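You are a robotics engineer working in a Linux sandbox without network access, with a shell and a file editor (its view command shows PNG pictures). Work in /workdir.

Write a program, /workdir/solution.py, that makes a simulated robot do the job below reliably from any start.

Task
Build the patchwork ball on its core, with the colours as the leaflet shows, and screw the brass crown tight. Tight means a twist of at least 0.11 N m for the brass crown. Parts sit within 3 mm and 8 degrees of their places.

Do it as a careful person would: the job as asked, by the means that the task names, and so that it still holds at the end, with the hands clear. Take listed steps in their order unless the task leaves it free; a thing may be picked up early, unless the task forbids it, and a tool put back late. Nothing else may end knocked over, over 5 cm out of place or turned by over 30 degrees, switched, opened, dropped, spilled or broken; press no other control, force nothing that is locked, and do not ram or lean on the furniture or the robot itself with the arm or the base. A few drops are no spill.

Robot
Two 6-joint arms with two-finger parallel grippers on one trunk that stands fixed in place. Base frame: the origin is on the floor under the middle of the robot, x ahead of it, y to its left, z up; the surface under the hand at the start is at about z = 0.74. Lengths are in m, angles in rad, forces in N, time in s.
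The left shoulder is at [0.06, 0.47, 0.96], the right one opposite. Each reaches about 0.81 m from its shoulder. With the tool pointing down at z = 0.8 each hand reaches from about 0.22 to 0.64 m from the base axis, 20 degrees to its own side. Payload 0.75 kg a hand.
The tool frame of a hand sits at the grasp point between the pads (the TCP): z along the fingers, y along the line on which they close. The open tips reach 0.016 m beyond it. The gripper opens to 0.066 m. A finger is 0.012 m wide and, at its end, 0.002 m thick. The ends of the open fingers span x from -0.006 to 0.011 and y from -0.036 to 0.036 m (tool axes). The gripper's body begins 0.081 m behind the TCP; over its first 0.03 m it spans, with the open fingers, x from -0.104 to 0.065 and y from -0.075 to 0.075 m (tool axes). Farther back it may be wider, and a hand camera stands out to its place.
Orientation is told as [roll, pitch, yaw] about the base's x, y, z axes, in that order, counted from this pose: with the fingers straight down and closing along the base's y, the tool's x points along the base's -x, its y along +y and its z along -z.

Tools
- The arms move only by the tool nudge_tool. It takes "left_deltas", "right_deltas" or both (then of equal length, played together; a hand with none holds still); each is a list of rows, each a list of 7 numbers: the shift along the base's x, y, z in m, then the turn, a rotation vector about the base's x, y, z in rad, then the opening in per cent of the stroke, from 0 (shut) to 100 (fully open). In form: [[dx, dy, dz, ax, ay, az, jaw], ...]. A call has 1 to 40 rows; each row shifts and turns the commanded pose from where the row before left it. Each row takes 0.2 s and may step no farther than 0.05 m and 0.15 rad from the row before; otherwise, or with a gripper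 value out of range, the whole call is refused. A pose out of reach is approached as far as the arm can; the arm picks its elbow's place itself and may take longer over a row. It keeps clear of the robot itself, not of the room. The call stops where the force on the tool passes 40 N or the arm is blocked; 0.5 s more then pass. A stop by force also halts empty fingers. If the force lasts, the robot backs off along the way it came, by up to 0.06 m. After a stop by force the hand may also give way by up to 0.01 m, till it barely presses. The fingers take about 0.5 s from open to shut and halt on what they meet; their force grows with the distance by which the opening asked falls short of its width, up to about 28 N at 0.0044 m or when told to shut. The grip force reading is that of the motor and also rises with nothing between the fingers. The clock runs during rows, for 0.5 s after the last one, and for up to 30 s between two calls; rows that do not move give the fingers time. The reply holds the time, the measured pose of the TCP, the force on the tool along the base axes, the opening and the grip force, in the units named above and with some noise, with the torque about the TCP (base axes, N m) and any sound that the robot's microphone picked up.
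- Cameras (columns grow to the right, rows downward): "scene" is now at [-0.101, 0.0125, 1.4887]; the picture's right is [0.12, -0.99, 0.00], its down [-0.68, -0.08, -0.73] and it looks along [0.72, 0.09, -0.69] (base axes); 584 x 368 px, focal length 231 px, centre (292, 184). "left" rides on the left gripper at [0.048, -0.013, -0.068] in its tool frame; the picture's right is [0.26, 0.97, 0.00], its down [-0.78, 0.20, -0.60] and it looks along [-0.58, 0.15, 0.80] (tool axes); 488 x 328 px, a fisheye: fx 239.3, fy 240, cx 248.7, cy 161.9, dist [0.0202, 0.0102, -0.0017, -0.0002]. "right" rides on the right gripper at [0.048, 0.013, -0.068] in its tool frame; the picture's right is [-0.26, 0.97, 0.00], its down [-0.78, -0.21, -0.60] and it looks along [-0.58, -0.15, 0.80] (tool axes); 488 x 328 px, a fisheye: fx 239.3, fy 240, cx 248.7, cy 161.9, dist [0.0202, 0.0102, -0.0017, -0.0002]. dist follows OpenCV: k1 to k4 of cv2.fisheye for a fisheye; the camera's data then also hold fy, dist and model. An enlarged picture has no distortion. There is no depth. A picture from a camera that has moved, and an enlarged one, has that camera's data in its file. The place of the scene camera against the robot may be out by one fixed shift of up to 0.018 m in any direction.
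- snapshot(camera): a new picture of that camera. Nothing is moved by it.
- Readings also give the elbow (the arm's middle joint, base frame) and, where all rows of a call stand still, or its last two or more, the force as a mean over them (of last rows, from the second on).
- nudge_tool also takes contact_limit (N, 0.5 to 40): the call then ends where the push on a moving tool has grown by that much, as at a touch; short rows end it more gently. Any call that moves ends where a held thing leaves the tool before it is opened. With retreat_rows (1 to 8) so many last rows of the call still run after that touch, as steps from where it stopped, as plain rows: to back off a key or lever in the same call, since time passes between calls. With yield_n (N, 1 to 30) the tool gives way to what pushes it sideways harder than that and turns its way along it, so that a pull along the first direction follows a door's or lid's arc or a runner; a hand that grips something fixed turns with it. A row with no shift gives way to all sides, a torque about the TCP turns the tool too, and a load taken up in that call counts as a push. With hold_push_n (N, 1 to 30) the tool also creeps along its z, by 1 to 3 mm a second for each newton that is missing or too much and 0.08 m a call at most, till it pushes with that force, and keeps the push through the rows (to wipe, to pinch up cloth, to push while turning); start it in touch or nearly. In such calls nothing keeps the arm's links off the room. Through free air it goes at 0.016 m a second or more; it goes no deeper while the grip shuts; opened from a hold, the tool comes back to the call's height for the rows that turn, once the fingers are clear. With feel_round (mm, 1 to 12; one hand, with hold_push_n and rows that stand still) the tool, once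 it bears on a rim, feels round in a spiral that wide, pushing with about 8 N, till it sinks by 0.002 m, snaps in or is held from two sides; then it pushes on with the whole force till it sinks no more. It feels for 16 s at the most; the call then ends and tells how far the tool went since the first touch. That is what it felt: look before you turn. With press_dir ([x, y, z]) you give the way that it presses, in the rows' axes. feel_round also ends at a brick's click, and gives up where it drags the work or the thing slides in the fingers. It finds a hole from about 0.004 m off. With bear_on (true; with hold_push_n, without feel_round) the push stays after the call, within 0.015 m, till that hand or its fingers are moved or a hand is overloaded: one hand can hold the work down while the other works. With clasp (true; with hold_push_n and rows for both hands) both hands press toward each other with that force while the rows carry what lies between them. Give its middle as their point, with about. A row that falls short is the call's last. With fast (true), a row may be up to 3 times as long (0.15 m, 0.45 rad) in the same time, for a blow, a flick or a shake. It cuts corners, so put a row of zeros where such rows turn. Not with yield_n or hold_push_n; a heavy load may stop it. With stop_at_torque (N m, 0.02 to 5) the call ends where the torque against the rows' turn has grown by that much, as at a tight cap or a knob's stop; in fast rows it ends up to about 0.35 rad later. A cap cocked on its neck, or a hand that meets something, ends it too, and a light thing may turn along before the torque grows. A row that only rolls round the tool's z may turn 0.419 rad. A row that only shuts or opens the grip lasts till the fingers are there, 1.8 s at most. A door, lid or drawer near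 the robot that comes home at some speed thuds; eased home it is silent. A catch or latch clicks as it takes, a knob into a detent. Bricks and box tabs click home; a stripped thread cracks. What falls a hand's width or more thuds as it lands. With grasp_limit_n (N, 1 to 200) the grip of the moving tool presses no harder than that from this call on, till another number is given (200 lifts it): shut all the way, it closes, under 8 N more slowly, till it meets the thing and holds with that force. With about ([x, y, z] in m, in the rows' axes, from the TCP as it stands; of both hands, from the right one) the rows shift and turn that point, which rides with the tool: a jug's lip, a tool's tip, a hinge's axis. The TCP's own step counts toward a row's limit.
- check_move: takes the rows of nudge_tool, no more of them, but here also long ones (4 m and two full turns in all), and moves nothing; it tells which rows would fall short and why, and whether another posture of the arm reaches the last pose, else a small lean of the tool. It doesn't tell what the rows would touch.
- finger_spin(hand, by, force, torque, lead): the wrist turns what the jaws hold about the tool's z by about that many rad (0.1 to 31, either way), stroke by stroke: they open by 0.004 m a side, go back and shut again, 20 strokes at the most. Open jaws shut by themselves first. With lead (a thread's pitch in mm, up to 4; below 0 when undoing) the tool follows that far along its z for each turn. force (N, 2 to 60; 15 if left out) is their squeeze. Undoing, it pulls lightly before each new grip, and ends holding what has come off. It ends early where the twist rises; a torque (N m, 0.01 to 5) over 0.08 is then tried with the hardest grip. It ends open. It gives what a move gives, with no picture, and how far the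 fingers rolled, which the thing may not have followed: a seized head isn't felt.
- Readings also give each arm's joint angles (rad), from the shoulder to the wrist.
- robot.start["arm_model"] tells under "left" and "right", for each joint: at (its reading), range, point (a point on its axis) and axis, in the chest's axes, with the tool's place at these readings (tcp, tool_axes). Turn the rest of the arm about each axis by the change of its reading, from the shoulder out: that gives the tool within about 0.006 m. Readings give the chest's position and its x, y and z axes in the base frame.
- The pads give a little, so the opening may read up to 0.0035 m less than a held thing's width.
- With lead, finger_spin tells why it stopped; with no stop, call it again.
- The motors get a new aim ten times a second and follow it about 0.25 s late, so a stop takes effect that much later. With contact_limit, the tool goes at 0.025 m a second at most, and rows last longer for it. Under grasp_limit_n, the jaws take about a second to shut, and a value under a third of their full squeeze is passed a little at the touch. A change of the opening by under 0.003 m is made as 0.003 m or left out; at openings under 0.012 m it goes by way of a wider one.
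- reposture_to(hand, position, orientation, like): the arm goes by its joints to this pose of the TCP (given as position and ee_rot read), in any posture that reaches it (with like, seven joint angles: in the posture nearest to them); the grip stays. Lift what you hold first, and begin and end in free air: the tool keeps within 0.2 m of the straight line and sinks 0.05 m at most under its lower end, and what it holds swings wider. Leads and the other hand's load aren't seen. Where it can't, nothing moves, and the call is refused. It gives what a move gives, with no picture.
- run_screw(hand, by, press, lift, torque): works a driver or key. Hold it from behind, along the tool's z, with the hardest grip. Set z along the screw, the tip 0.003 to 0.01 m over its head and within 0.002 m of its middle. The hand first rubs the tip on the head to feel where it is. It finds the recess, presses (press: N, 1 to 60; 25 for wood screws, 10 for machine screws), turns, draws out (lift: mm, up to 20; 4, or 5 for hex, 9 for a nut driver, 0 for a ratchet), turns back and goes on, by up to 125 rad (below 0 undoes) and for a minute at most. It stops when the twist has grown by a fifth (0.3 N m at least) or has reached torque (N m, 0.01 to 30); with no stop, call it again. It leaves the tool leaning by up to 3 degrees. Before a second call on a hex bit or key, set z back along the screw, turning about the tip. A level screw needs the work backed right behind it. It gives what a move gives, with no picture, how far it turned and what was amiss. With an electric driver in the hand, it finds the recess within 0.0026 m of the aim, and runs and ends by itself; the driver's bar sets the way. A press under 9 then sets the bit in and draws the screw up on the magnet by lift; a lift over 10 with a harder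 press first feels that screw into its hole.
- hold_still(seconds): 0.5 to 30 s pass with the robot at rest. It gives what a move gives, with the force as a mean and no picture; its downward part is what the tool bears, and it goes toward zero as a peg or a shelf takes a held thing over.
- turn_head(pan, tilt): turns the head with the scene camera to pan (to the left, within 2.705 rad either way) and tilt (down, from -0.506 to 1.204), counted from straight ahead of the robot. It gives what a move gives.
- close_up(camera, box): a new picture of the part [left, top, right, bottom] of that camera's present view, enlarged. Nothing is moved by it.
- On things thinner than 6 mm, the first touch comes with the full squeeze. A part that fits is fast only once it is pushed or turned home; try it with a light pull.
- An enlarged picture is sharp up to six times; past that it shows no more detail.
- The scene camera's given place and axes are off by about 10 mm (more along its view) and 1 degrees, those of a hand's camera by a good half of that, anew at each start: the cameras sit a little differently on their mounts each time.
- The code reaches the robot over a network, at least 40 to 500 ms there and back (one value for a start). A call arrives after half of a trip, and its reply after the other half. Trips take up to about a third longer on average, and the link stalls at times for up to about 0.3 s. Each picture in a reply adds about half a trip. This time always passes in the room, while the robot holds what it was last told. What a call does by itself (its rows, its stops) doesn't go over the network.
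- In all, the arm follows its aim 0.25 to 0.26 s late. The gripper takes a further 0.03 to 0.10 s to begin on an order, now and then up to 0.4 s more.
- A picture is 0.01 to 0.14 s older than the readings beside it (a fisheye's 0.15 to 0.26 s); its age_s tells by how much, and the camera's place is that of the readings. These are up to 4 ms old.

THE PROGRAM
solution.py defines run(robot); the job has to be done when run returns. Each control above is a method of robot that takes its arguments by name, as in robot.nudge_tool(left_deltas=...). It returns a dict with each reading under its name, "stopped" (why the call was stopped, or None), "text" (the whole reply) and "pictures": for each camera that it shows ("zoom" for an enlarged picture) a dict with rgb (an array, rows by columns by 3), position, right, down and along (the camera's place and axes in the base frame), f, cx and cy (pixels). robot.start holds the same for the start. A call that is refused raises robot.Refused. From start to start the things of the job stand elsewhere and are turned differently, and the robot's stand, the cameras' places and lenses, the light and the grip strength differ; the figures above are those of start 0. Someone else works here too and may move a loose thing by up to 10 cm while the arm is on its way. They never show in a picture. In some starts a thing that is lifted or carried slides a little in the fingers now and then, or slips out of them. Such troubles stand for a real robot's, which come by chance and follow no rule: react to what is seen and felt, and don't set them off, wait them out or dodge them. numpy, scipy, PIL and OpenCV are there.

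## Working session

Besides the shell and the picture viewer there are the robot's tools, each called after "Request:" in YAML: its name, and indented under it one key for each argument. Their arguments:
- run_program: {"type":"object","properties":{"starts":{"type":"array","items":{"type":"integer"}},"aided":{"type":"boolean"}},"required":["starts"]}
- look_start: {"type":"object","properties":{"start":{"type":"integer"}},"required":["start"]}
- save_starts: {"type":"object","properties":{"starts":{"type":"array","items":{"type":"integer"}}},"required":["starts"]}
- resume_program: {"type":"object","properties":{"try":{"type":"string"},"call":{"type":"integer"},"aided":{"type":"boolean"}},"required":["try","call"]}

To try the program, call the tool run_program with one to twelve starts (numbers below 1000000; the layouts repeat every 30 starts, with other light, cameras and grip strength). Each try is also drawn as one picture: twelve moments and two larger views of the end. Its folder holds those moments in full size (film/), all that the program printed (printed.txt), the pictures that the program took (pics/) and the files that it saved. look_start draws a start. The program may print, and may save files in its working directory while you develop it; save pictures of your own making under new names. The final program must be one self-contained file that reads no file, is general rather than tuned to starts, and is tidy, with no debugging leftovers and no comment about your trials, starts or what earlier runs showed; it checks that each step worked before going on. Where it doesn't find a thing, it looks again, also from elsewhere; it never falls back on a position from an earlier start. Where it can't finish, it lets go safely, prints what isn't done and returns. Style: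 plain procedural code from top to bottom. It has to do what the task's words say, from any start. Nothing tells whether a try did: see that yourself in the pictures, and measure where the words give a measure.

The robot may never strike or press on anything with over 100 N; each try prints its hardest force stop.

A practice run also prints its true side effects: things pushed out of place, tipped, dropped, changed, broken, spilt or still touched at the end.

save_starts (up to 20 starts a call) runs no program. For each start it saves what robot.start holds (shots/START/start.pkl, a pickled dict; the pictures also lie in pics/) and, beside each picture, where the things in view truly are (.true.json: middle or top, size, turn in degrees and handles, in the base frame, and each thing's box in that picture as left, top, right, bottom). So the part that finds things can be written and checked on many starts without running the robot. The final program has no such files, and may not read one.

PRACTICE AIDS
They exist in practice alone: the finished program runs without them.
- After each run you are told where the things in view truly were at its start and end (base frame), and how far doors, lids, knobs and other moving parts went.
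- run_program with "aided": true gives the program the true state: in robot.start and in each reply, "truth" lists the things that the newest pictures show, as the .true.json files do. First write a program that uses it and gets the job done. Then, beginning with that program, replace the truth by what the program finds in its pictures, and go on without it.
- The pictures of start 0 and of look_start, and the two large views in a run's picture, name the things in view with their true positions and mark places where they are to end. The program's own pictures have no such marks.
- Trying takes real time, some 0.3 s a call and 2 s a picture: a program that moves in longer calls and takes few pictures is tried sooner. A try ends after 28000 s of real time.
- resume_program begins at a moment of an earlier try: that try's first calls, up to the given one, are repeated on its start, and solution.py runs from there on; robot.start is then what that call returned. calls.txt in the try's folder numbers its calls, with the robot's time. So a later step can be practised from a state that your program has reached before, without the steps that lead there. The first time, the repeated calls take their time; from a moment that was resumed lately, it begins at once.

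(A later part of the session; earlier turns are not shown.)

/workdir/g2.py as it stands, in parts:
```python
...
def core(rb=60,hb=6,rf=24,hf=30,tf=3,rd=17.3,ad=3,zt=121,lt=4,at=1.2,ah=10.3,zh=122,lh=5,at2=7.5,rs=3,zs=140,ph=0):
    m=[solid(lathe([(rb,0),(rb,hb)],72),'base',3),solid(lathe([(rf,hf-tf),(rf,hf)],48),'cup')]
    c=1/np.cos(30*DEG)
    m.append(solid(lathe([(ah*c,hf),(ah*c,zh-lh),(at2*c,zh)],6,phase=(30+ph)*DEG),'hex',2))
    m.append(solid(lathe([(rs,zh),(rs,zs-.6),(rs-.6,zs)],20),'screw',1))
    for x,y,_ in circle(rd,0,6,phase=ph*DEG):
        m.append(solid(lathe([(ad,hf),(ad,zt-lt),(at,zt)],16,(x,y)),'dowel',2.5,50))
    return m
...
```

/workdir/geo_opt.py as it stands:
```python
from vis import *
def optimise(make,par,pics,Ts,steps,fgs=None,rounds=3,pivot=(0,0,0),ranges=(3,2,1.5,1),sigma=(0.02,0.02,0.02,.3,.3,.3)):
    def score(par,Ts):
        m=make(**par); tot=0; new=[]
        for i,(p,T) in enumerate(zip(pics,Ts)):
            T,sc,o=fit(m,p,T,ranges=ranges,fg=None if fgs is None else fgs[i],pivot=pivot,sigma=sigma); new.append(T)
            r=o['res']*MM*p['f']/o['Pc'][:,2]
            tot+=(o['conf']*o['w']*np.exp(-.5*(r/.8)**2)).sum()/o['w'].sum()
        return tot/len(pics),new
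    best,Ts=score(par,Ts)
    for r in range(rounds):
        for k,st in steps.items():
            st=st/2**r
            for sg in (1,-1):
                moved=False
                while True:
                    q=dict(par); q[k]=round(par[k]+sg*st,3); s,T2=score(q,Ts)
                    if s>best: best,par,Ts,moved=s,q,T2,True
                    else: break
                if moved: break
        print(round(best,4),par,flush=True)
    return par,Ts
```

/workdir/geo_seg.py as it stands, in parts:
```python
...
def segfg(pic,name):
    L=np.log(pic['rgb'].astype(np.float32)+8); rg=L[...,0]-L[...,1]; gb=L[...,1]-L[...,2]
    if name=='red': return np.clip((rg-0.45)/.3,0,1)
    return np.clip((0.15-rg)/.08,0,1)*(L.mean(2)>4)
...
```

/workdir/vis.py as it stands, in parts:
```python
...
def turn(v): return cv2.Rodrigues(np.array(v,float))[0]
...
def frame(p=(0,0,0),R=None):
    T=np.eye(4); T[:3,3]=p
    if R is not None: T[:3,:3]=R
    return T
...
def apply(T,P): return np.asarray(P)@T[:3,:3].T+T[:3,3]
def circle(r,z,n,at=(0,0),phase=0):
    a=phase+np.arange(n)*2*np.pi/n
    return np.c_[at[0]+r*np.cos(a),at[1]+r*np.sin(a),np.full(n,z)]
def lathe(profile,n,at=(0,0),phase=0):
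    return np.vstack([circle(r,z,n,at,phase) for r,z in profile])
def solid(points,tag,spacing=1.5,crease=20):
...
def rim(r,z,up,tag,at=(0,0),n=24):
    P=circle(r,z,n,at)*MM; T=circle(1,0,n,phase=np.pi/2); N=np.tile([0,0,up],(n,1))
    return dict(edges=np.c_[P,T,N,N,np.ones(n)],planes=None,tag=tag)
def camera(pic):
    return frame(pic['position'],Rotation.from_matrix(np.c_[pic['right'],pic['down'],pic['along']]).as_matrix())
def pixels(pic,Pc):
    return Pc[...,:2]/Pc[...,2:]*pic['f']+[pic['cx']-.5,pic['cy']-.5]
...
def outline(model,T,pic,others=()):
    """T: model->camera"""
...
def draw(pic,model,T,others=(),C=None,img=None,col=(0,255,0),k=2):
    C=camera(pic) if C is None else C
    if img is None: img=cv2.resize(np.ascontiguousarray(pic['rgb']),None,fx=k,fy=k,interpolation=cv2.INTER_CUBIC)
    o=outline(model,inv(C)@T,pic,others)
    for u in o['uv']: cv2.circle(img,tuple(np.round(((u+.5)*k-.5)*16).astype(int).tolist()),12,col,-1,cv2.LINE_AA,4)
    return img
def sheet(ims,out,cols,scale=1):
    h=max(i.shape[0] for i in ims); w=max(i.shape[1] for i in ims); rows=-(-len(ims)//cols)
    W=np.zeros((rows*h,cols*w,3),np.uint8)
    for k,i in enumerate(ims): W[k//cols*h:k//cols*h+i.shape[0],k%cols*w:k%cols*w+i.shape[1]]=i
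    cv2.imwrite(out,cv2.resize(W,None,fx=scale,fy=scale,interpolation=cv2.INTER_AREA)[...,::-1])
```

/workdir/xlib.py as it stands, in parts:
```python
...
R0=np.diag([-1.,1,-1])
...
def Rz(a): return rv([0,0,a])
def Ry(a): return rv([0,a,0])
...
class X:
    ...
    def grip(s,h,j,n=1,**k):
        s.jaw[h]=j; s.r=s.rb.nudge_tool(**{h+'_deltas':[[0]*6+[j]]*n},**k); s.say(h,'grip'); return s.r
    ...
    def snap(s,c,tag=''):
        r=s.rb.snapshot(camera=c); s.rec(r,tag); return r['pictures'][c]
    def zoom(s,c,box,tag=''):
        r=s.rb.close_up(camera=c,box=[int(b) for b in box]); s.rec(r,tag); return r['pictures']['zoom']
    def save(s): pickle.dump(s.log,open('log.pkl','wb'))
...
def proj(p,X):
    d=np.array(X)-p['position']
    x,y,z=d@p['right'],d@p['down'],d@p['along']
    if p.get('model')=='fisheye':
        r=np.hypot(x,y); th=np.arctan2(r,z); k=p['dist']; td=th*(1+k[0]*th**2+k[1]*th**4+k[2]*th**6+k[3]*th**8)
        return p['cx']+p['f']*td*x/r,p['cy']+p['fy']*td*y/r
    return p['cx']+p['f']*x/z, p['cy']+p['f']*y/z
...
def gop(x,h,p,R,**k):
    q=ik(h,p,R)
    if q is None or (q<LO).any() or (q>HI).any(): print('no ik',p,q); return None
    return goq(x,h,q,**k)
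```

View /workdir/pics/b.png

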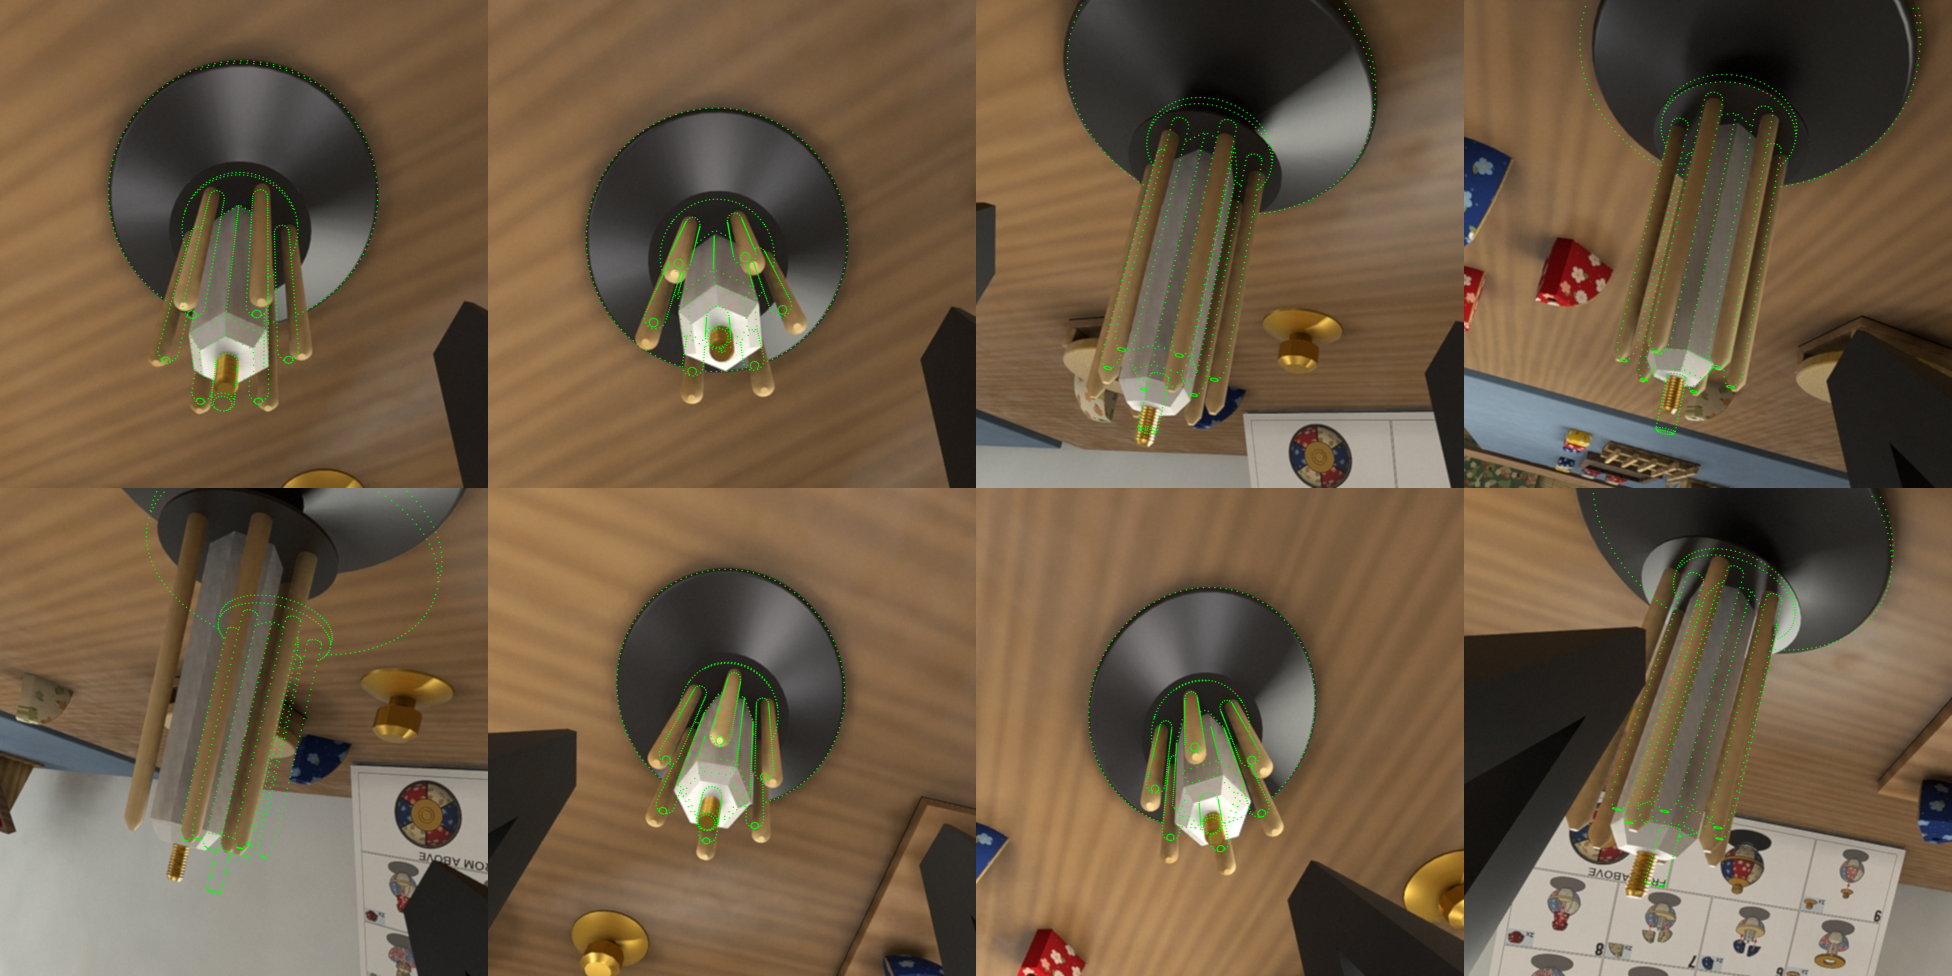

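```bash
cd /workdir; cat > g3.py <<'EOF'
from g2 import *
from scipy.optimize import least_squares
pics,Ts=pickle.load(open('coreviews.pkl','rb'))
obs={0:([(184,305),(262,302),(304,357),(269,406),(199,409),(156,362)],(225,386)),
1:([(186,274),(267,265),(309,327),(275,391),(204,398),(157,343)],(233,343)),
5:([(232,254),(169,276),(284,295),(167,333),(273,350),(217,367)],(219,334)),
6:([(220,266),(177,313),(291,280),(299,341),(253,382),(195,371)],(238,349)),
2:([(131,380),(219,392),(238,413)],(170,442)),
7:([(168,342),(110,340),(249,375),(132,358)],(172,406))}
B={}
for i in obs:
    o=outline(core()[:1],inv(camera(pics[i]))@Ts[i],pics[i]); 
    T,sc,o=fit(core()[:1],pics[i],Ts[i],ranges=(8,5,3,2,1.5,1),sigma=(.01,.01,.01,.06,.06,.06)); B[i]=o['uv'][o['sil']&(o['conf']>.6)][::3]
def res(x):
    r=[]
    for k,i in enumerate(obs):
        p=pics[i]; T=inv(camera(p))@frame(np.array([0.408,0.047,0.74])+x[2+6*k:5+6*k]*MM,turn(x[5+6*k:8+6*k]*DEG)@Rz(4*DEG))
        tp=pixels(p,apply(T,circle(x[0],x[1],6)*MM))
        for u in obs[i][0]: r+=list(tp[np.argmin(np.linalg.norm(tp-u,axis=1))]-u)
        r+=list(pixels(p,apply(T,[0,0,.14]))-obs[i][1])
        bp=pixels(p,apply(T,lathe([(60,0),(60,6)],720)*MM)); hull=cv2.convexHull(bp.astype(np.float32))
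        r+=[.3*cv2.pointPolygonTest(hull,tuple(map(float,u)),True) for u in B[i]]
    return np.array(r)
x0=np.r_[17.5,127,np.tile([3,-5,10,0,-3,0],len(obs))].astype(float)
s=least_squares(res,x0,diff_step=None,x_scale=1,loss='soft_l1',jac=lambda x:np.array([(res(x+.05*e)-res(x-.05*e))/.1 for e in np.eye(len(x))]).T,max_nfev=25)
print(s.x[:2],s.x[2:].reshape(-1,6),np.std(s.fun))
Ts=[frame(np.array([0.408,0.047,0.74])+v[:3]*MM,turn(v[3:]*DEG)@Rz(4*DEG)) for v in s.x[2:].reshape(-1,6)]
pics=[pics[i] for i in obs]; pickle.dump((pics,Ts),open('coreviews2.pkl','wb'))
m=core(rd=s.x[0],zt=s.x[1],ad=2.5,rf=28,hf=34,zh=128)
sheet([draw(p,m,T) for p,T in zip(pics,Ts)],'pics/b.png',3,.6)
EOF
python3 g3.py
```

```text
[ 19.65 127.39] [[  5.08  -2.74  10.94   0.17  -3.37  -0.  ]
 [  7.6   -6.72  10.23   0.31  -3.34   0.94]
 [  4.58  -6.63   9.04   0.46  -3.     0.23]
 [  8.01  -0.03  10.46  -0.3   -3.06   0.7 ]
 [-13.72  -5.22  12.11  -1.14  -2.9   -9.43]
 [-13.32 -15.63  10.13  -0.5   -2.51  -1.14]] 1.111238688347406
```

View /workdir/pics/b.png

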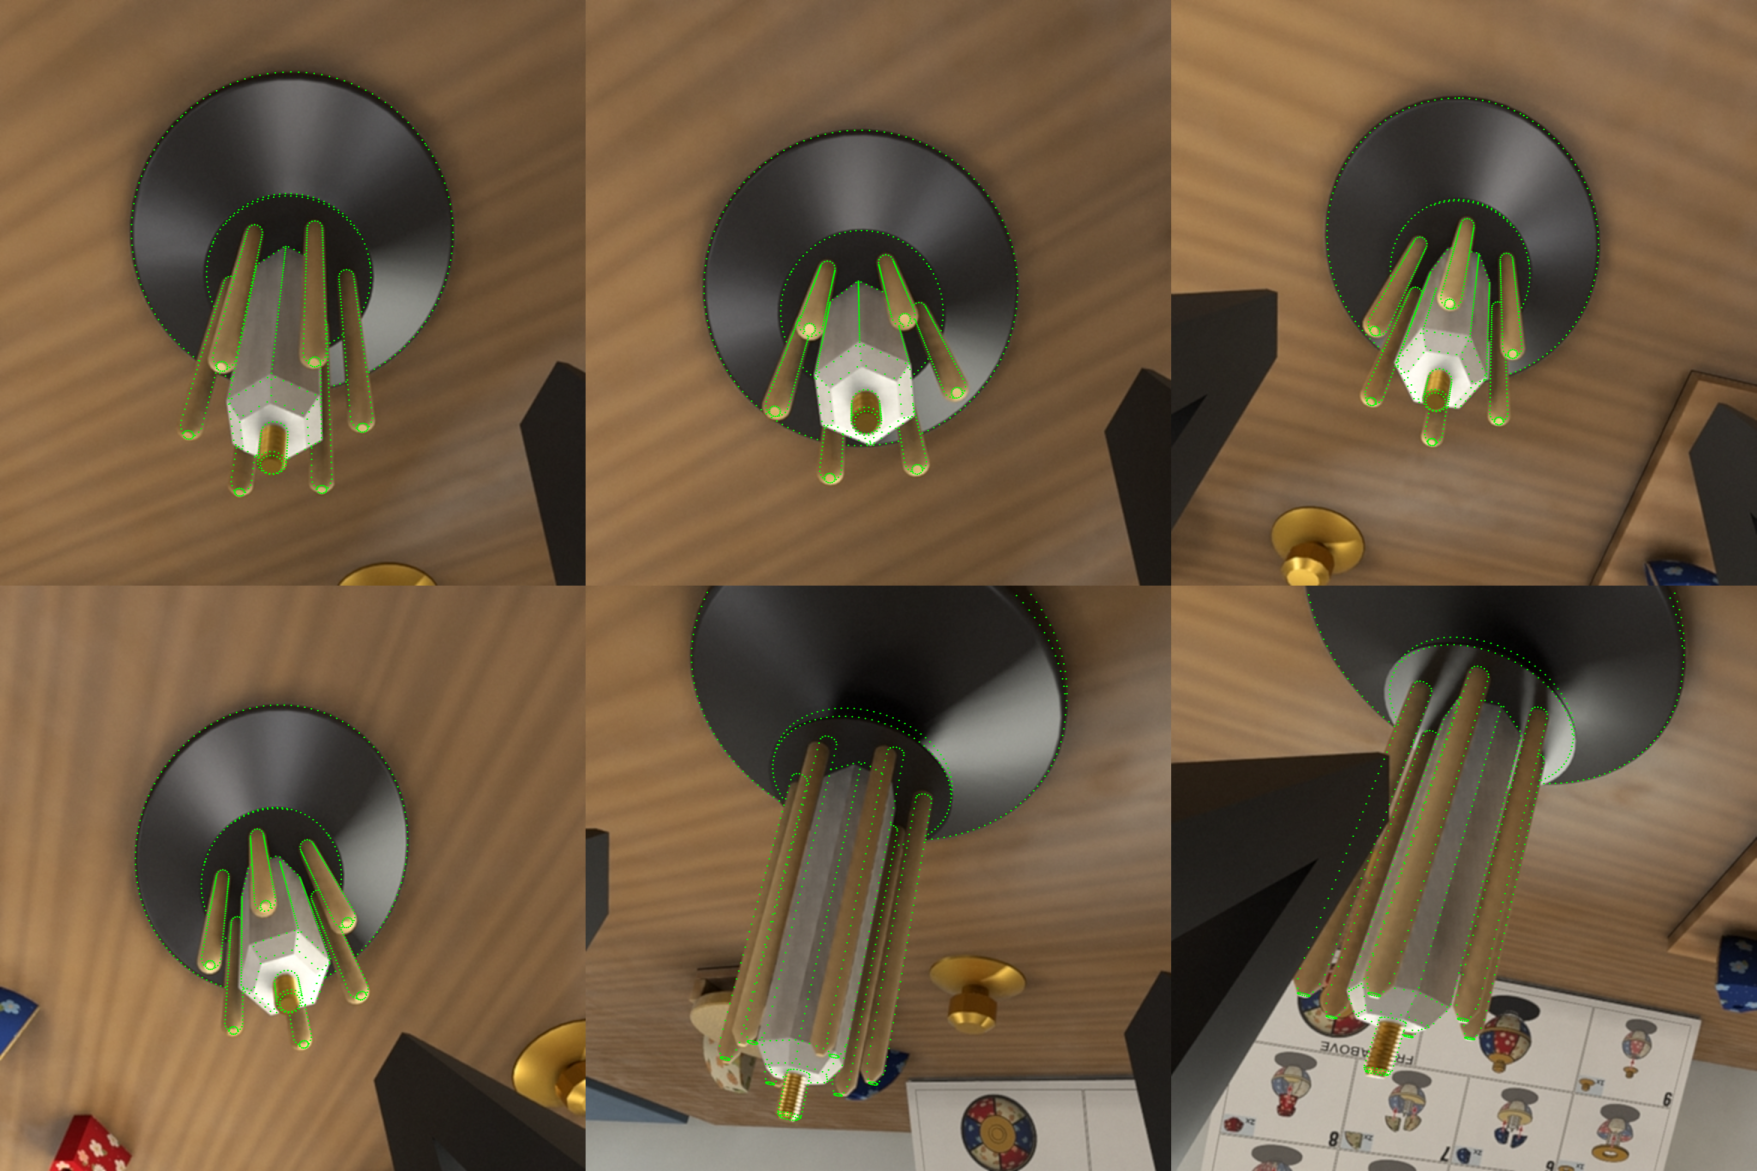

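```bash
cd /workdir; cat > g4.py <<'EOF'
from g2 import *
pics,Ts=pickle.load(open('coreviews2.pkl','rb'))
L=pickle.load(open('runs/005_start10/log.pkl','rb'))
top=[r['pictures']['zoom'] for t,r in L if t=='coretop']
idx=[0,1,2,3,5]; P=[pics[i] for i in idx]+top[:2]; T=[Ts[i] for i in idx]+Ts[:2]
par=dict(rb=60,hb=6,rf=28,hf=34,tf=3,rd=19.6,ad=2.6,zt=127.4,lt=4,at=1.2,ah=10.8,zh=128,lh=5,at2=8.5,rs=3,zs=140)
par,T=optimise(core,par,P,T,dict(ah=.4,at2=.4,zh=.5,lh=.5,ad=.2,rd=.2,zt=.5,lt=.6,at=.2,rf=.5,hf=.6,hb=1,rs=.2,tf=1),pivot=(0,0,.08),rounds=3)
sheet([draw(P[i],core(**par),T[i]) for i in (4,5,6)],'pics/b.png',3,.66)
EOF
cat > g1.py <<'EOF'
from geo_opt import *; from geo_seg import *
pics,Ts=pickle.load(open('segviews.pkl','rb'))
idx=[0,2,3,4,5,7,8,9,10,11,12,13,14,15]
fgs=[segfg(pics[i],'cream' if i<8 else 'red').astype(np.float32) for i in idx]
pics=[pics[i] for i in idx];Ts=[Ts[i] for i in idx]
def seg2(rmax=56.8,z0=5,H=42,rin=12.8,rh=19.5,ah=3.1,gap=1.3,sh=2,half=30):
    P=[]; Rs=np.hypot(rmax,z0)
    for z in np.linspace(0,H,11):
        r=np.sqrt(Rs**2-(z+z0)**2); a=half*DEG-np.arcsin(gap/r)
        P+=[[r*np.cos(t)-sh,r*np.sin(t),z] for t in np.linspace(-a,a,11)]
    y=rin*np.tan(half*DEG)-gap/np.cos(half*DEG)
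    P+=[[rin-sh,s*y,z] for s in(-1,1) for z in(0,H)]
    return [solid(P,'seg'),rim(ah,H,1,'h',(rh-sh,0)),rim(ah,0,-1,'h',(rh-sh,0))]
par,Ts=optimise(seg2,dict(rmax=56.8,z0=6.5,rin=12.8,rh=19.5,ah=3.1,gap=1.3,half=30),pics,Ts,dict(z0=.8,rh=.3,ah=.15,rin=.4,gap=.2,rmax=.4,half=.4),fgs,pivot=(0.033,0,0.02),rounds=3)
sheet([draw(pics[i],seg2(**par),Ts[i]) for i in (0,5,9)],'pics/a.png',3,.66)
EOF
(time python3 g1.py) & time python3 g4.py; wait; python3 -c "
import cv2,numpy as np
cv2.imwrite('pics/c.png',np.vstack([cv2.imread('pics/a.png'),cv2.imread('pics/b.png')]))"
```

```text
0.5233 {'rmax': 56.8, 'z0': 6.5, 'rin': 12.8, 'rh': 19.8, 'ah': 3.1, 'gap': 1.3, 'half': 30}
0.5233 {'rmax': 56.8, 'z0': 6.5, 'rin': 12.8, 'rh': 19.8, 'ah': 3.1, 'gap': 1.3, 'half': 30}
0.5233 {'rmax': 56.8, 'z0': 6.5, 'rin': 12.8, 'rh': 19.8, 'ah': 3.1, 'gap': 1.3, 'half': 30}Traceback (most recent call last):
  File "/workdir/g4.py", line 7, in <module>
    par,T=optimise(core,par,P,T,dict(ah=.4,at2=.4,zh=.5,lh=.5,ad=.2,rd=.2,zt=.5,lt=.6,at=.2,rf=.5,hf=.6,hb=1,rs=.2,tf=1),pivot=(0,0,.08),rounds=3)
          ~~~~~~~~^^^^^^^^^^^^^^^^^^^^^^^^^^^^^^^^^^^^^^^^^^^^^^^^^^^^^^^^^^^^^^^^^^^^^^^^^^^^^^^^^^^^^^^^^^^^^^^^^^^^^^^^^^^^^^^^^^^^^^^^^^^^^^^^
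  File "/workdir/geo_opt.py", line 17, in optimise
    q=dict(par); q[k]=round(par[k]+sg*st,3); s,T2=score(q,Ts)
                                                  ~~~~~^^^^^^
  File "/workdir/geo_opt.py", line 4, in score
    m=make(**par); tot=0; new=[]
  File "/workdir/g2.py", line 4, in core
    m=[solid(lathe([(rb,0),(rb,hb)],72),'base',3),solid(lathe([(rf,hf-tf),(rf,hf)],48),'cup')]
                                                  ~~~~~^^^^^^^^^^^^^^^^^^^^^^^^^^^^^^^^^^^^^^
  File "/workdir/vis.py", line 23, in solid
    hull=ConvexHull(points); rows=[]
  File "scipy/spatial/_qhull.pyx", line 2492, in scipy.spatial._qhull.ConvexHull.__init__
  File "scipy/spatial/_qhull.pyx", line 356, in scipy.spatial._qhull._Qhull.__init__
scipy.spatial._qhull.QhullError: QH6154 Qhull precision error: Initial simplex is flat (facet 1 is coplanar with the interior point)

While executing:  | qhull i Qt
Options selected for Qhull 2020.2.r 2020/08/31:
  run-id 790088696  incidence  Qtriangulate  _pre-merge  _zero-centrum
  _max-width 0.058  Error-roundoff 4.8e-17  _one-merge 3.4e-16
  _near-inside 1.7e-15  Visible-distance 9.6e-17  U-max-coplanar 9.6e-17
  Width-outside 1.9e-16  _wide-facet 5.8e-16  _maxoutside 3.8e-16

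The input to qhull appears to be less than 3 dimensional, or a
computation has overflowed.

Qhull could not construct a clearly convex simplex from points:
- p12(v4): 1.8e-18 0.029 0.035
- p36(v3): -5.3e-18 -0.029 0.035
- p0(v2): 0.029     0 0.035
- p24(v1): -0.029 3.6e-18 0.035

The center point is coplanar with a facet, or a vertex is coplanar
with a neighboring facet.  The maximum round off error for
computing distances is 4.8e-17.  The center point, facets and distances
to the center point are as follows:

center point -8.674e-19 8.879e-19   0.0346

facet p36 p0 p24 distance=    0
facet p12 p0 p24 distance=    0
facet p12 p36 p24 distance=    0
facet p12 p36 p0 distance=    0

These points either have a maximum or minimum x-coordinate, or
they maximize the determinant for k coordinates.  Trial points
are first selected from points that maximize a coordinate.

The min and max coordinates for each dimension are:
  0:    -0.029     0.029  difference= 0.058
  1:    -0.029     0.029  difference= 0.058
  2:    0.0346    0.0346  difference=    0

If the input should be full dimensional, you have several options that
may determine an initial simplex:
  - use 'QJ'  to joggle the input and make it full dimensional
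  - use 'QbB' to scale the points to the unit cube
  - use 'QR0' to randomly rotate the input for different maximum points
  - use 'Qs'  to search all points for the initial simplex
  - use 'En'  to specify a maximum roundoff error less than 4.8e-17.
  - trace execution with 'T3' to see the determinant for each point.

If the input is lower dimensional:
  - use 'QJ' to joggle the input and make it full dimensional
  - use 'Qbk:0Bk:0' to delete coordinate k from the input.  You should
    pick the coordinate with the least range.  The hull will have the
    correct topology.
  - determine the flat containing the points, rotate the points
    into a coordinate plane, and delete the other coordinates.
  - add one or more points to make the input full dimensional.


real	0m17.263s
user	0m16.513s
sys	0m0.676s

real	0m18.375s
user	0m17.517s
sys	0m0.584s
Traceback (most recent call last):
  File "<string>", line 3, in <module>
    cv2.imwrite('pics/c.png',np.vstack([cv2.imread('pics/a.png'),cv2.imread('pics/b.png')]))
                             ~~~~~~~~~^^^^^^^^^^^^^^^^^^^^^^^^^^^^^^^^^^^^^^^^^^^^^^^^^^^^^
ValueError: all the input array dimensions except for the concatenation axis must match exactly, but along dimension 1, the array at index 0 has size 1932 and the array at index 1 has size 1757
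```

View /workdir/pics/c.png

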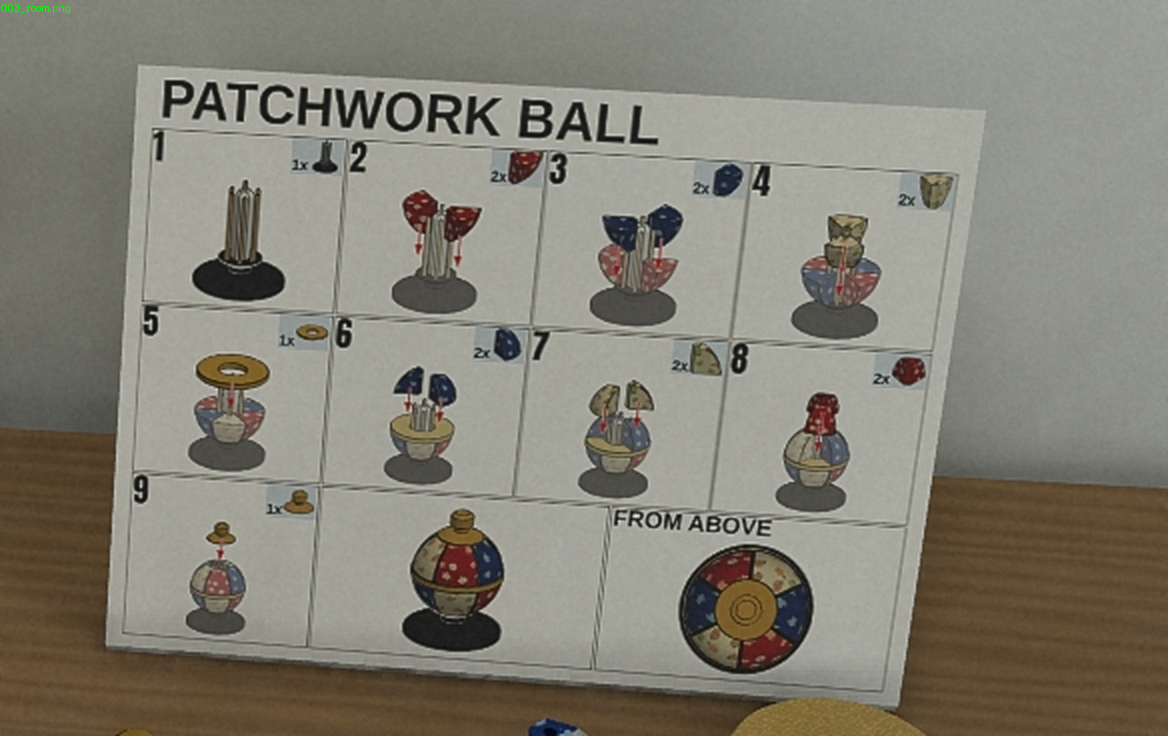

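```bash
cd /workdir; sed -i 's/,tf=1),pivot/),pivot/; s/tf=3,rd=19.6/tf=0.5,rd=19.6/' g4.py; time python3 g4.py;  python3 -c "
import cv2,numpy as np
cv2.imwrite('pics/c.png',np.vstack([cv2.imread('pics/a.png'),cv2.imread('pics/b.png')]))"
```

```text
0.54 {'rb': 60, 'hb': 6, 'rf': 29.0, 'hf': 34.6, 'tf': 0.5, 'rd': 19.6, 'ad': 3.2, 'zt': 127.4, 'lt': 4, 'at': 1.0, 'ah': 10.4, 'zh': 128.5, 'lh': 5, 'at2': 8.9, 'rs': 2.8, 'zs': 140}
0.5855 {'rb': 60, 'hb': 6.5, 'rf': 28.75, 'hf': 35.2, 'tf': 0.5, 'rd': 19.7, 'ad': 3.1, 'zt': 127.15, 'lt': 4.3, 'at': 1.0, 'ah': 10.6, 'zh': 128.5, 'lh': 6.5, 'at2': 9.1, 'rs': 2.9, 'zs': 140}
0.5922 {'rb': 60, 'hb': 6.75, 'rf': 28.75, 'hf': 35.5, 'tf': 0.5, 'rd': 19.65, 'ad': 3.1, 'zt': 127.15, 'lt': 4.45, 'at': 1.05, 'ah': 10.6, 'zh': 128.5, 'lh': 6.625, 'at2': 9.1, 'rs': 2.9, 'zs': 140}
real	0m41.291s
user	0m39.327s
sys	0m1.875s
```

View /workdir/pics/c.png

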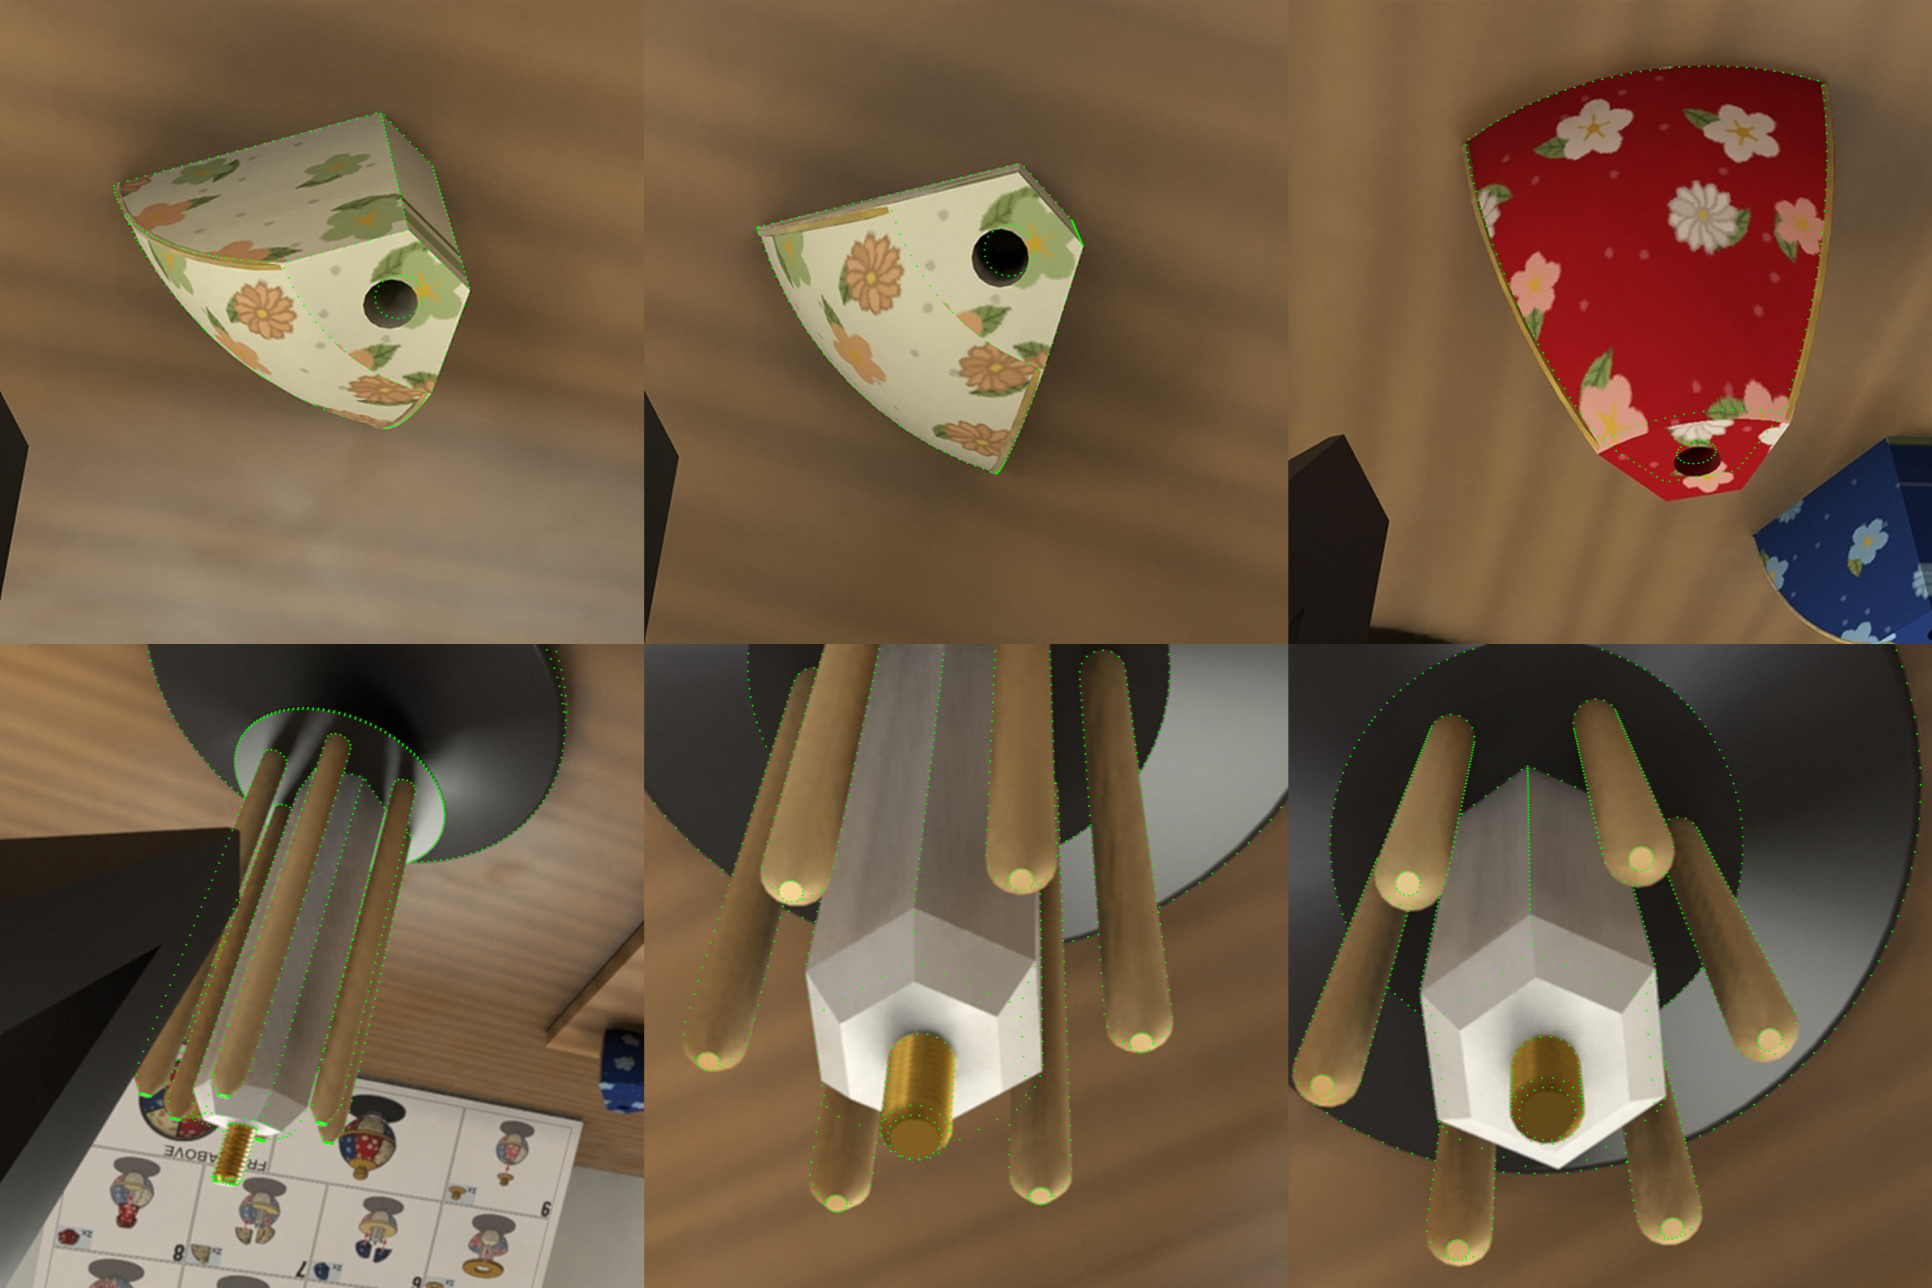

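```bash
cd /workdir; cat > g5.py <<'EOF'
from g2 import *
from scipy.optimize import least_squares
pics,Ts=pickle.load(open('coreviews2.pkl','rb'))
L=pickle.load(open('runs/005_start10/log.pkl','rb'))
top=[r['pictures']['zoom'] for t,r in L if t=='coretop']
par={'rb': 60, 'hb': 6.75, 'rf': 28.75, 'hf': 35.5, 'tf': 0.5, 'rd': 19.65, 'ad': 3.1, 'zt': 127.15, 'lt': 4.45, 'at': 1.05, 'ah': 10.6, 'zh': 128.5, 'lh': 6.625, 'at2': 9.1, 'rs': 2.9, 'zs': 140}
m=core(**par); m2=m[:2]+m[3:]
T=[fit(m,top[i],Ts[i],ranges=(4,3,2,1.5,1,1),pivot=(0,0,.1))[0] for i in (0,1)]
A=[np.array([(913,982),(998,1008),(840,1026),(848,1094)])-[644,644],np.array([(1535,977),(1622,1013),(1632,1103),(1557,1155),(1470,1123),(1459,1029)])-[1288,644]]
B=[np.array([(912,908),(1035,957),(1041,1072),(806,972),(820,1080)])-[644,644],np.array([(1530,914),(1655,968),(1665,1098),(1558,1168),(1438,1120),(1420,993)])-[1288,644]]
for O in (A,B):
    def res(x):
        r=[]
        for i in (0,1):
            tp=pixels(top[i],apply(inv(camera(top[i]))@T[i],circle(x[0]/np.cos(30*DEG),x[1],6,phase=30*DEG)*MM))
            for u in O[i]/1.32: r+=list(tp[np.argmin(np.linalg.norm(tp-u,axis=1))]-u)
        return r
    s=least_squares(res,[9,125]); print(s.x,np.std(s.fun))
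    if O is A: par.update(at2=round(s.x[0],2),zh=round(s.x[1],2))
    else: par.update(ah=round(s.x[0],2),lh=round(par['zh']-s.x[1],2))
idx=[0,1,2,3,5]; P=[pics[i] for i in idx]+top[:2]; T=[Ts[i] for i in idx]+T
par,T=optimise(core,par,P,T,dict(ah=.2,at2=.2,zh=.3,lh=.3,ad=.1,rd=.1,zt=.3,lt=.4,hf=.4,hb=.5,rb=.3,zs=.3),pivot=(0,0,.08),rounds=2)
sheet([draw(P[i],core(**par),T[i]) for i in (4,5,6)],'pics/b.png',3,.5)
EOF
cat > g6.py <<'EOF'
exec(open('g1.py').read().split('par,Ts=optimise')[0])
m=seg2(z0=5.5,rh=20.3,ah=3.65)
Ts=[fit(m,p,T,ranges=(8,5,3,2,1.5,1),fg=f,pivot=(0.033,0,0.02))[0] for p,T,f in zip(pics,Ts,fgs)]
par,Ts=optimise(seg2,dict(rmax=56.8,z0=5.5,rin=12.8,rh=20.3,ah=3.65,gap=1.3,half=30),pics,Ts,dict(z0=.8,rh=.2,ah=.1,rin=.3,gap=.2,rmax=.4,half=.4),fgs,pivot=(0.033,0,0.02),rounds=3,ranges=(5,3,2,1.5,1))
sheet([draw(pics[i],seg2(**par),Ts[i]) for i in (0,5,9)],'pics/a.png',3,.5)
L=pickle.load(open('runs/007_start10/log.pkl','rb'))
def ring(ro=56.5,ri=24,h=9): return [solid(lathe([(ro,0),(ro,h)],72),'r',3),rim(ri,h,1,'h',n=48)]
def crown(rf=28.5,hf=2,rn=8,zk=14,rk=12,zc=27,rt=8,zt=32): return [solid(lathe([(rf,0),(rf,hf)],60),'f'),solid(lathe([(rn,hf),(rn,zk)],24),'n',1.5,95),solid(lathe([(rk,zk),(rk,zc),(rt,zt)],12),'k',1.5,35)]
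ims=[]
for tag,mk,c,par,st in (('ring',ring,[0.595,-0.151,0.764],dict(ri=24,h=9),dict(ri=.5,h=.5)),('crown',crown,[0.599,-0.004,0.74],dict(hf=2,rn=8,zk=14,rk=12,zc=27,rt=8),dict(hf=.5,rk=.5,zk=1,zc=1,rt=.5,rn=.5))):
    P=[r['pictures']['zoom'] for t,r in L if t==tag]; T=[]
    for p in P:
        c_=[fit(mk(**par),p,frame(np.array(c)+[dx,dy,-.01],turn(np.array([-3,1,0])*DEG)),ranges=(24,16,12,8,5,3,2),sigma=(.01,.01,.01,.03,.03,.01)) for dx in(-.01,0,.01) for dy in(-.01,0,.01)]
        T.append(max(c_,key=lambda a:a[1])[0])
    par,T=optimise(mk,par,P,T,st,ranges=(6,4,3,2,1),sigma=(.01,.01,.01,.03,.03,.1))
    ims+=[draw(p,mk(**par),t) for p,t in zip(P,T)]
sheet(ims,'pics/d.png',4,.375)
EOF
python3 g5.py & python3 g6.py; wait; python3 -c "
import cv2,numpy as np
cv2.imwrite('pics/c.png',np.vstack([cv2.imread('pics/a.png'),cv2.imread('pics/b.png'),cv2.imread('pics/d.png')]))"
```

```text
0.524 {'rmax': 56.4, 'z0': 6.3, 'rin': 12.8, 'rh': 20.7, 'ah': 3.65, 'gap': 1.3, 'half': 30}
[  7.1  128.12] 1.9721522922209709
[ 10.5  122.19] 0.8145007750205481
0.6272 {'rb': 60, 'hb': 6.75, 'rf': 28.75, 'hf': 35.5, 'tf': 0.5, 'rd': 19.65, 'ad': 3.1, 'zt': 127.15, 'lt': 3.25, 'at': 1.05, 'ah': np.float64(10.5), 'zh': np.float64(128.12), 'lh': np.float64(5.93), 'at2': np.float64(7.1), 'rs': 2.9, 'zs': 139.4}
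0.5318 {'rmax': 56.4, 'z0': 6.3, 'rin': 12.65, 'rh': 20.8, 'ah': 3.65, 'gap': 1.3, 'half': 30}
0.5417 {'rmax': 56.4, 'z0': 6.1, 'rin': 12.725, 'rh': 20.9, 'ah': 3.6, 'gap': 1.3, 'half': 30}
0.6649 {'ri': 23.5, 'h': 9}
0.6692 {'ri': 23.25, 'h': 9.25}
0.6712 {'ri': 23.25, 'h': 9.125}
0.637 {'rb': 60, 'hb': 6.75, 'rf': 28.75, 'hf': 35.5, 'tf': 0.5, 'rd': 19.65, 'ad': 3.1, 'zt': 127.15, 'lt': 3.05, 'at': 1.05, 'ah': np.float64(10.6), 'zh': np.float64(128.12), 'lh': np.float64(6.08), 'at2': np.float64(7.0), 'rs': 2.9, 'zs': 139.4}
0.5468 {'hf': 2, 'rn': 7.5, 'zk': 15.0, 'rk': 11.5, 'zc': 25.0, 'rt': 8}
0.5641 {'hf': 2, 'rn': 7.25, 'zk': 15.0, 'rk': 11.75, 'zc': 25.0, 'rt': 8}
0.5644 {'hf': 2, 'rn': 7.25, 'zk': 15.0, 'rk': 11.75, 'zc': 25.25, 'rt': 8}
```

View /workdir/pics/c.png

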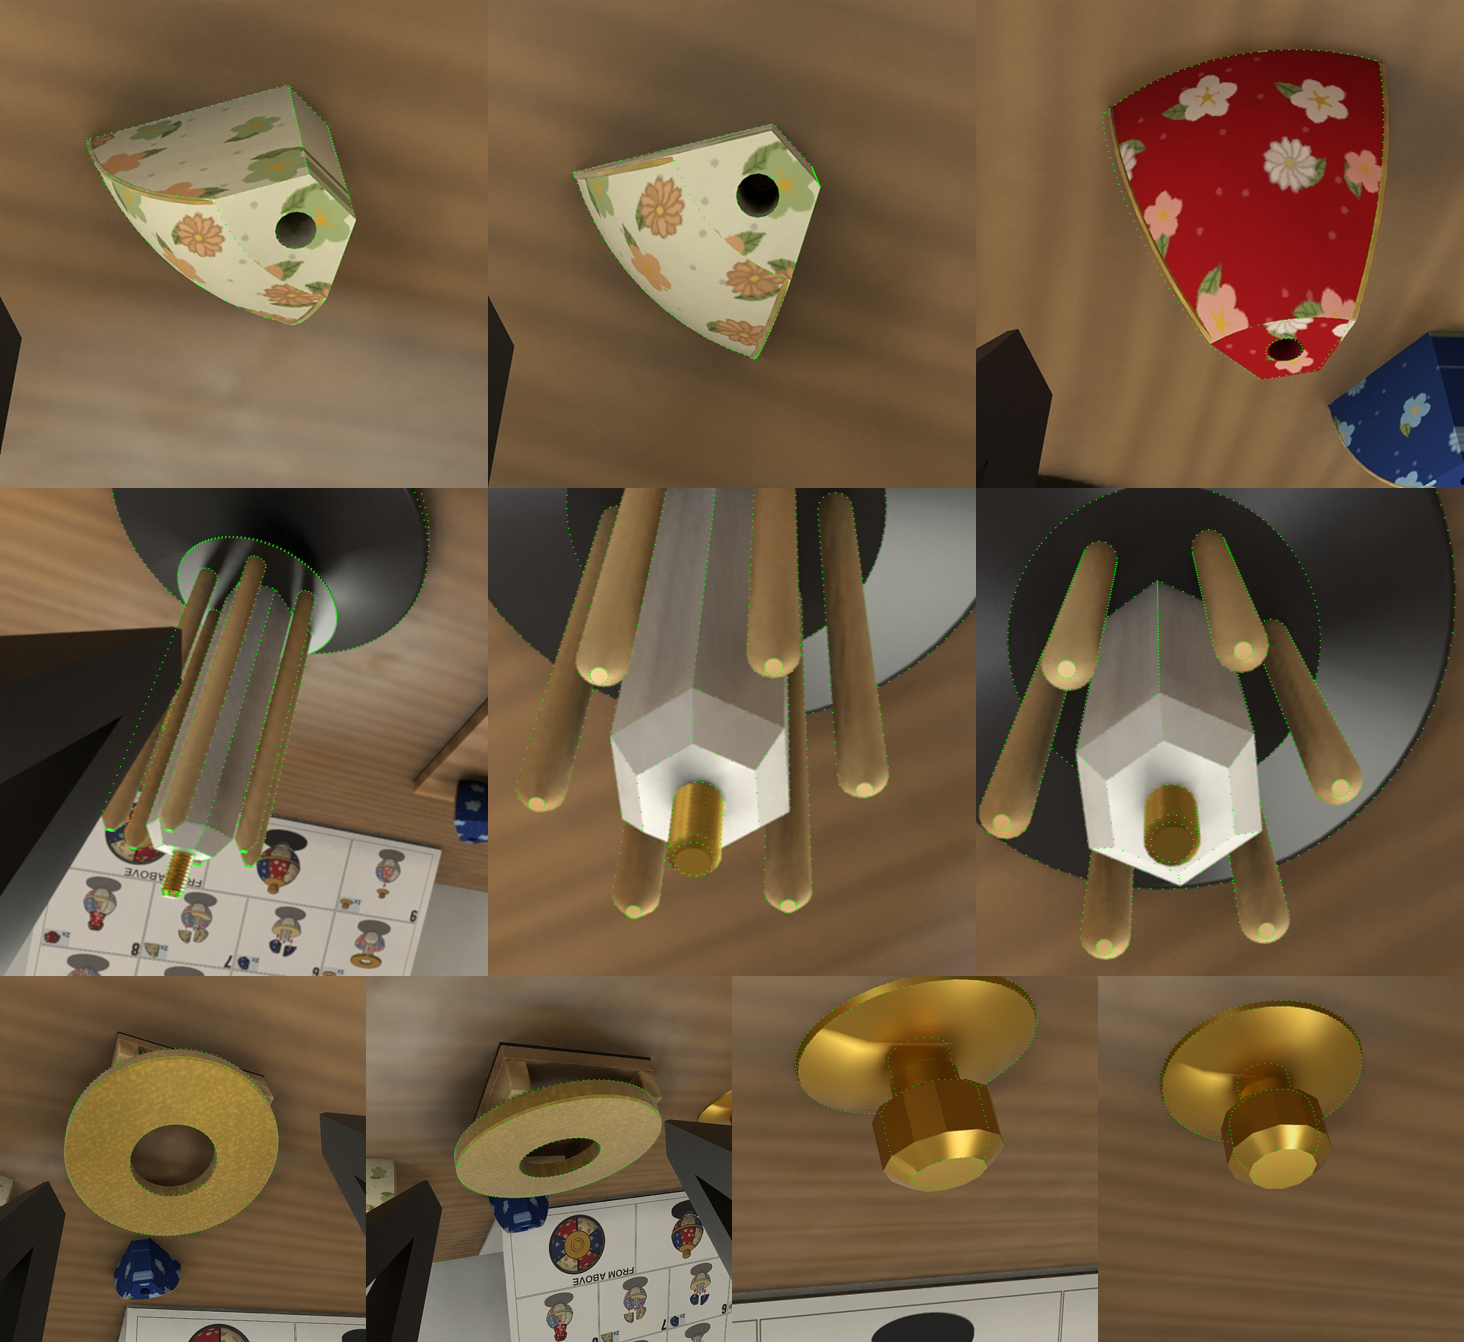

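```bash
cd /workdir; cat > solution.py <<'EOF'
import sys; sys.path.insert(0,'/workdir')
from xlib import *
def run(robot):
    x=X(robot)
    def z(c,box,tag):
        x.zoom(c,box,tag); x.log[-1][1]['rd']=x.r
    gop(x,'right',[0.35,-0.2,1.0],R0)
    gop(x,'left',[0.35,0.2,1.0],R0)
    for j in (100,50,10):
        x.grip('left',j); z('left',[84,0,412,328],'own')
        x.grip('right',j); z('right',[84,0,412,328],'ownr')
    x.grip('left',60); x.grip('right',100)
    gop(x,'right',[0.31,-0.06,1.0],Rz(80*D)@Ry(-55*D)@R0,say=True)
    for yaw in (0,-45,-90,-180):
        gop(x,'left',[0.32,0.07,1.0],Rz((yaw+20)*D)@R0,say=True)
        p=x.snap('right'); u,v=proj(p,[0.32,0.07,1.02]); z('right',[u-110,v-110,u+110,v+110],'other')
    x.save()
EOF
```

```text
(no output)
```

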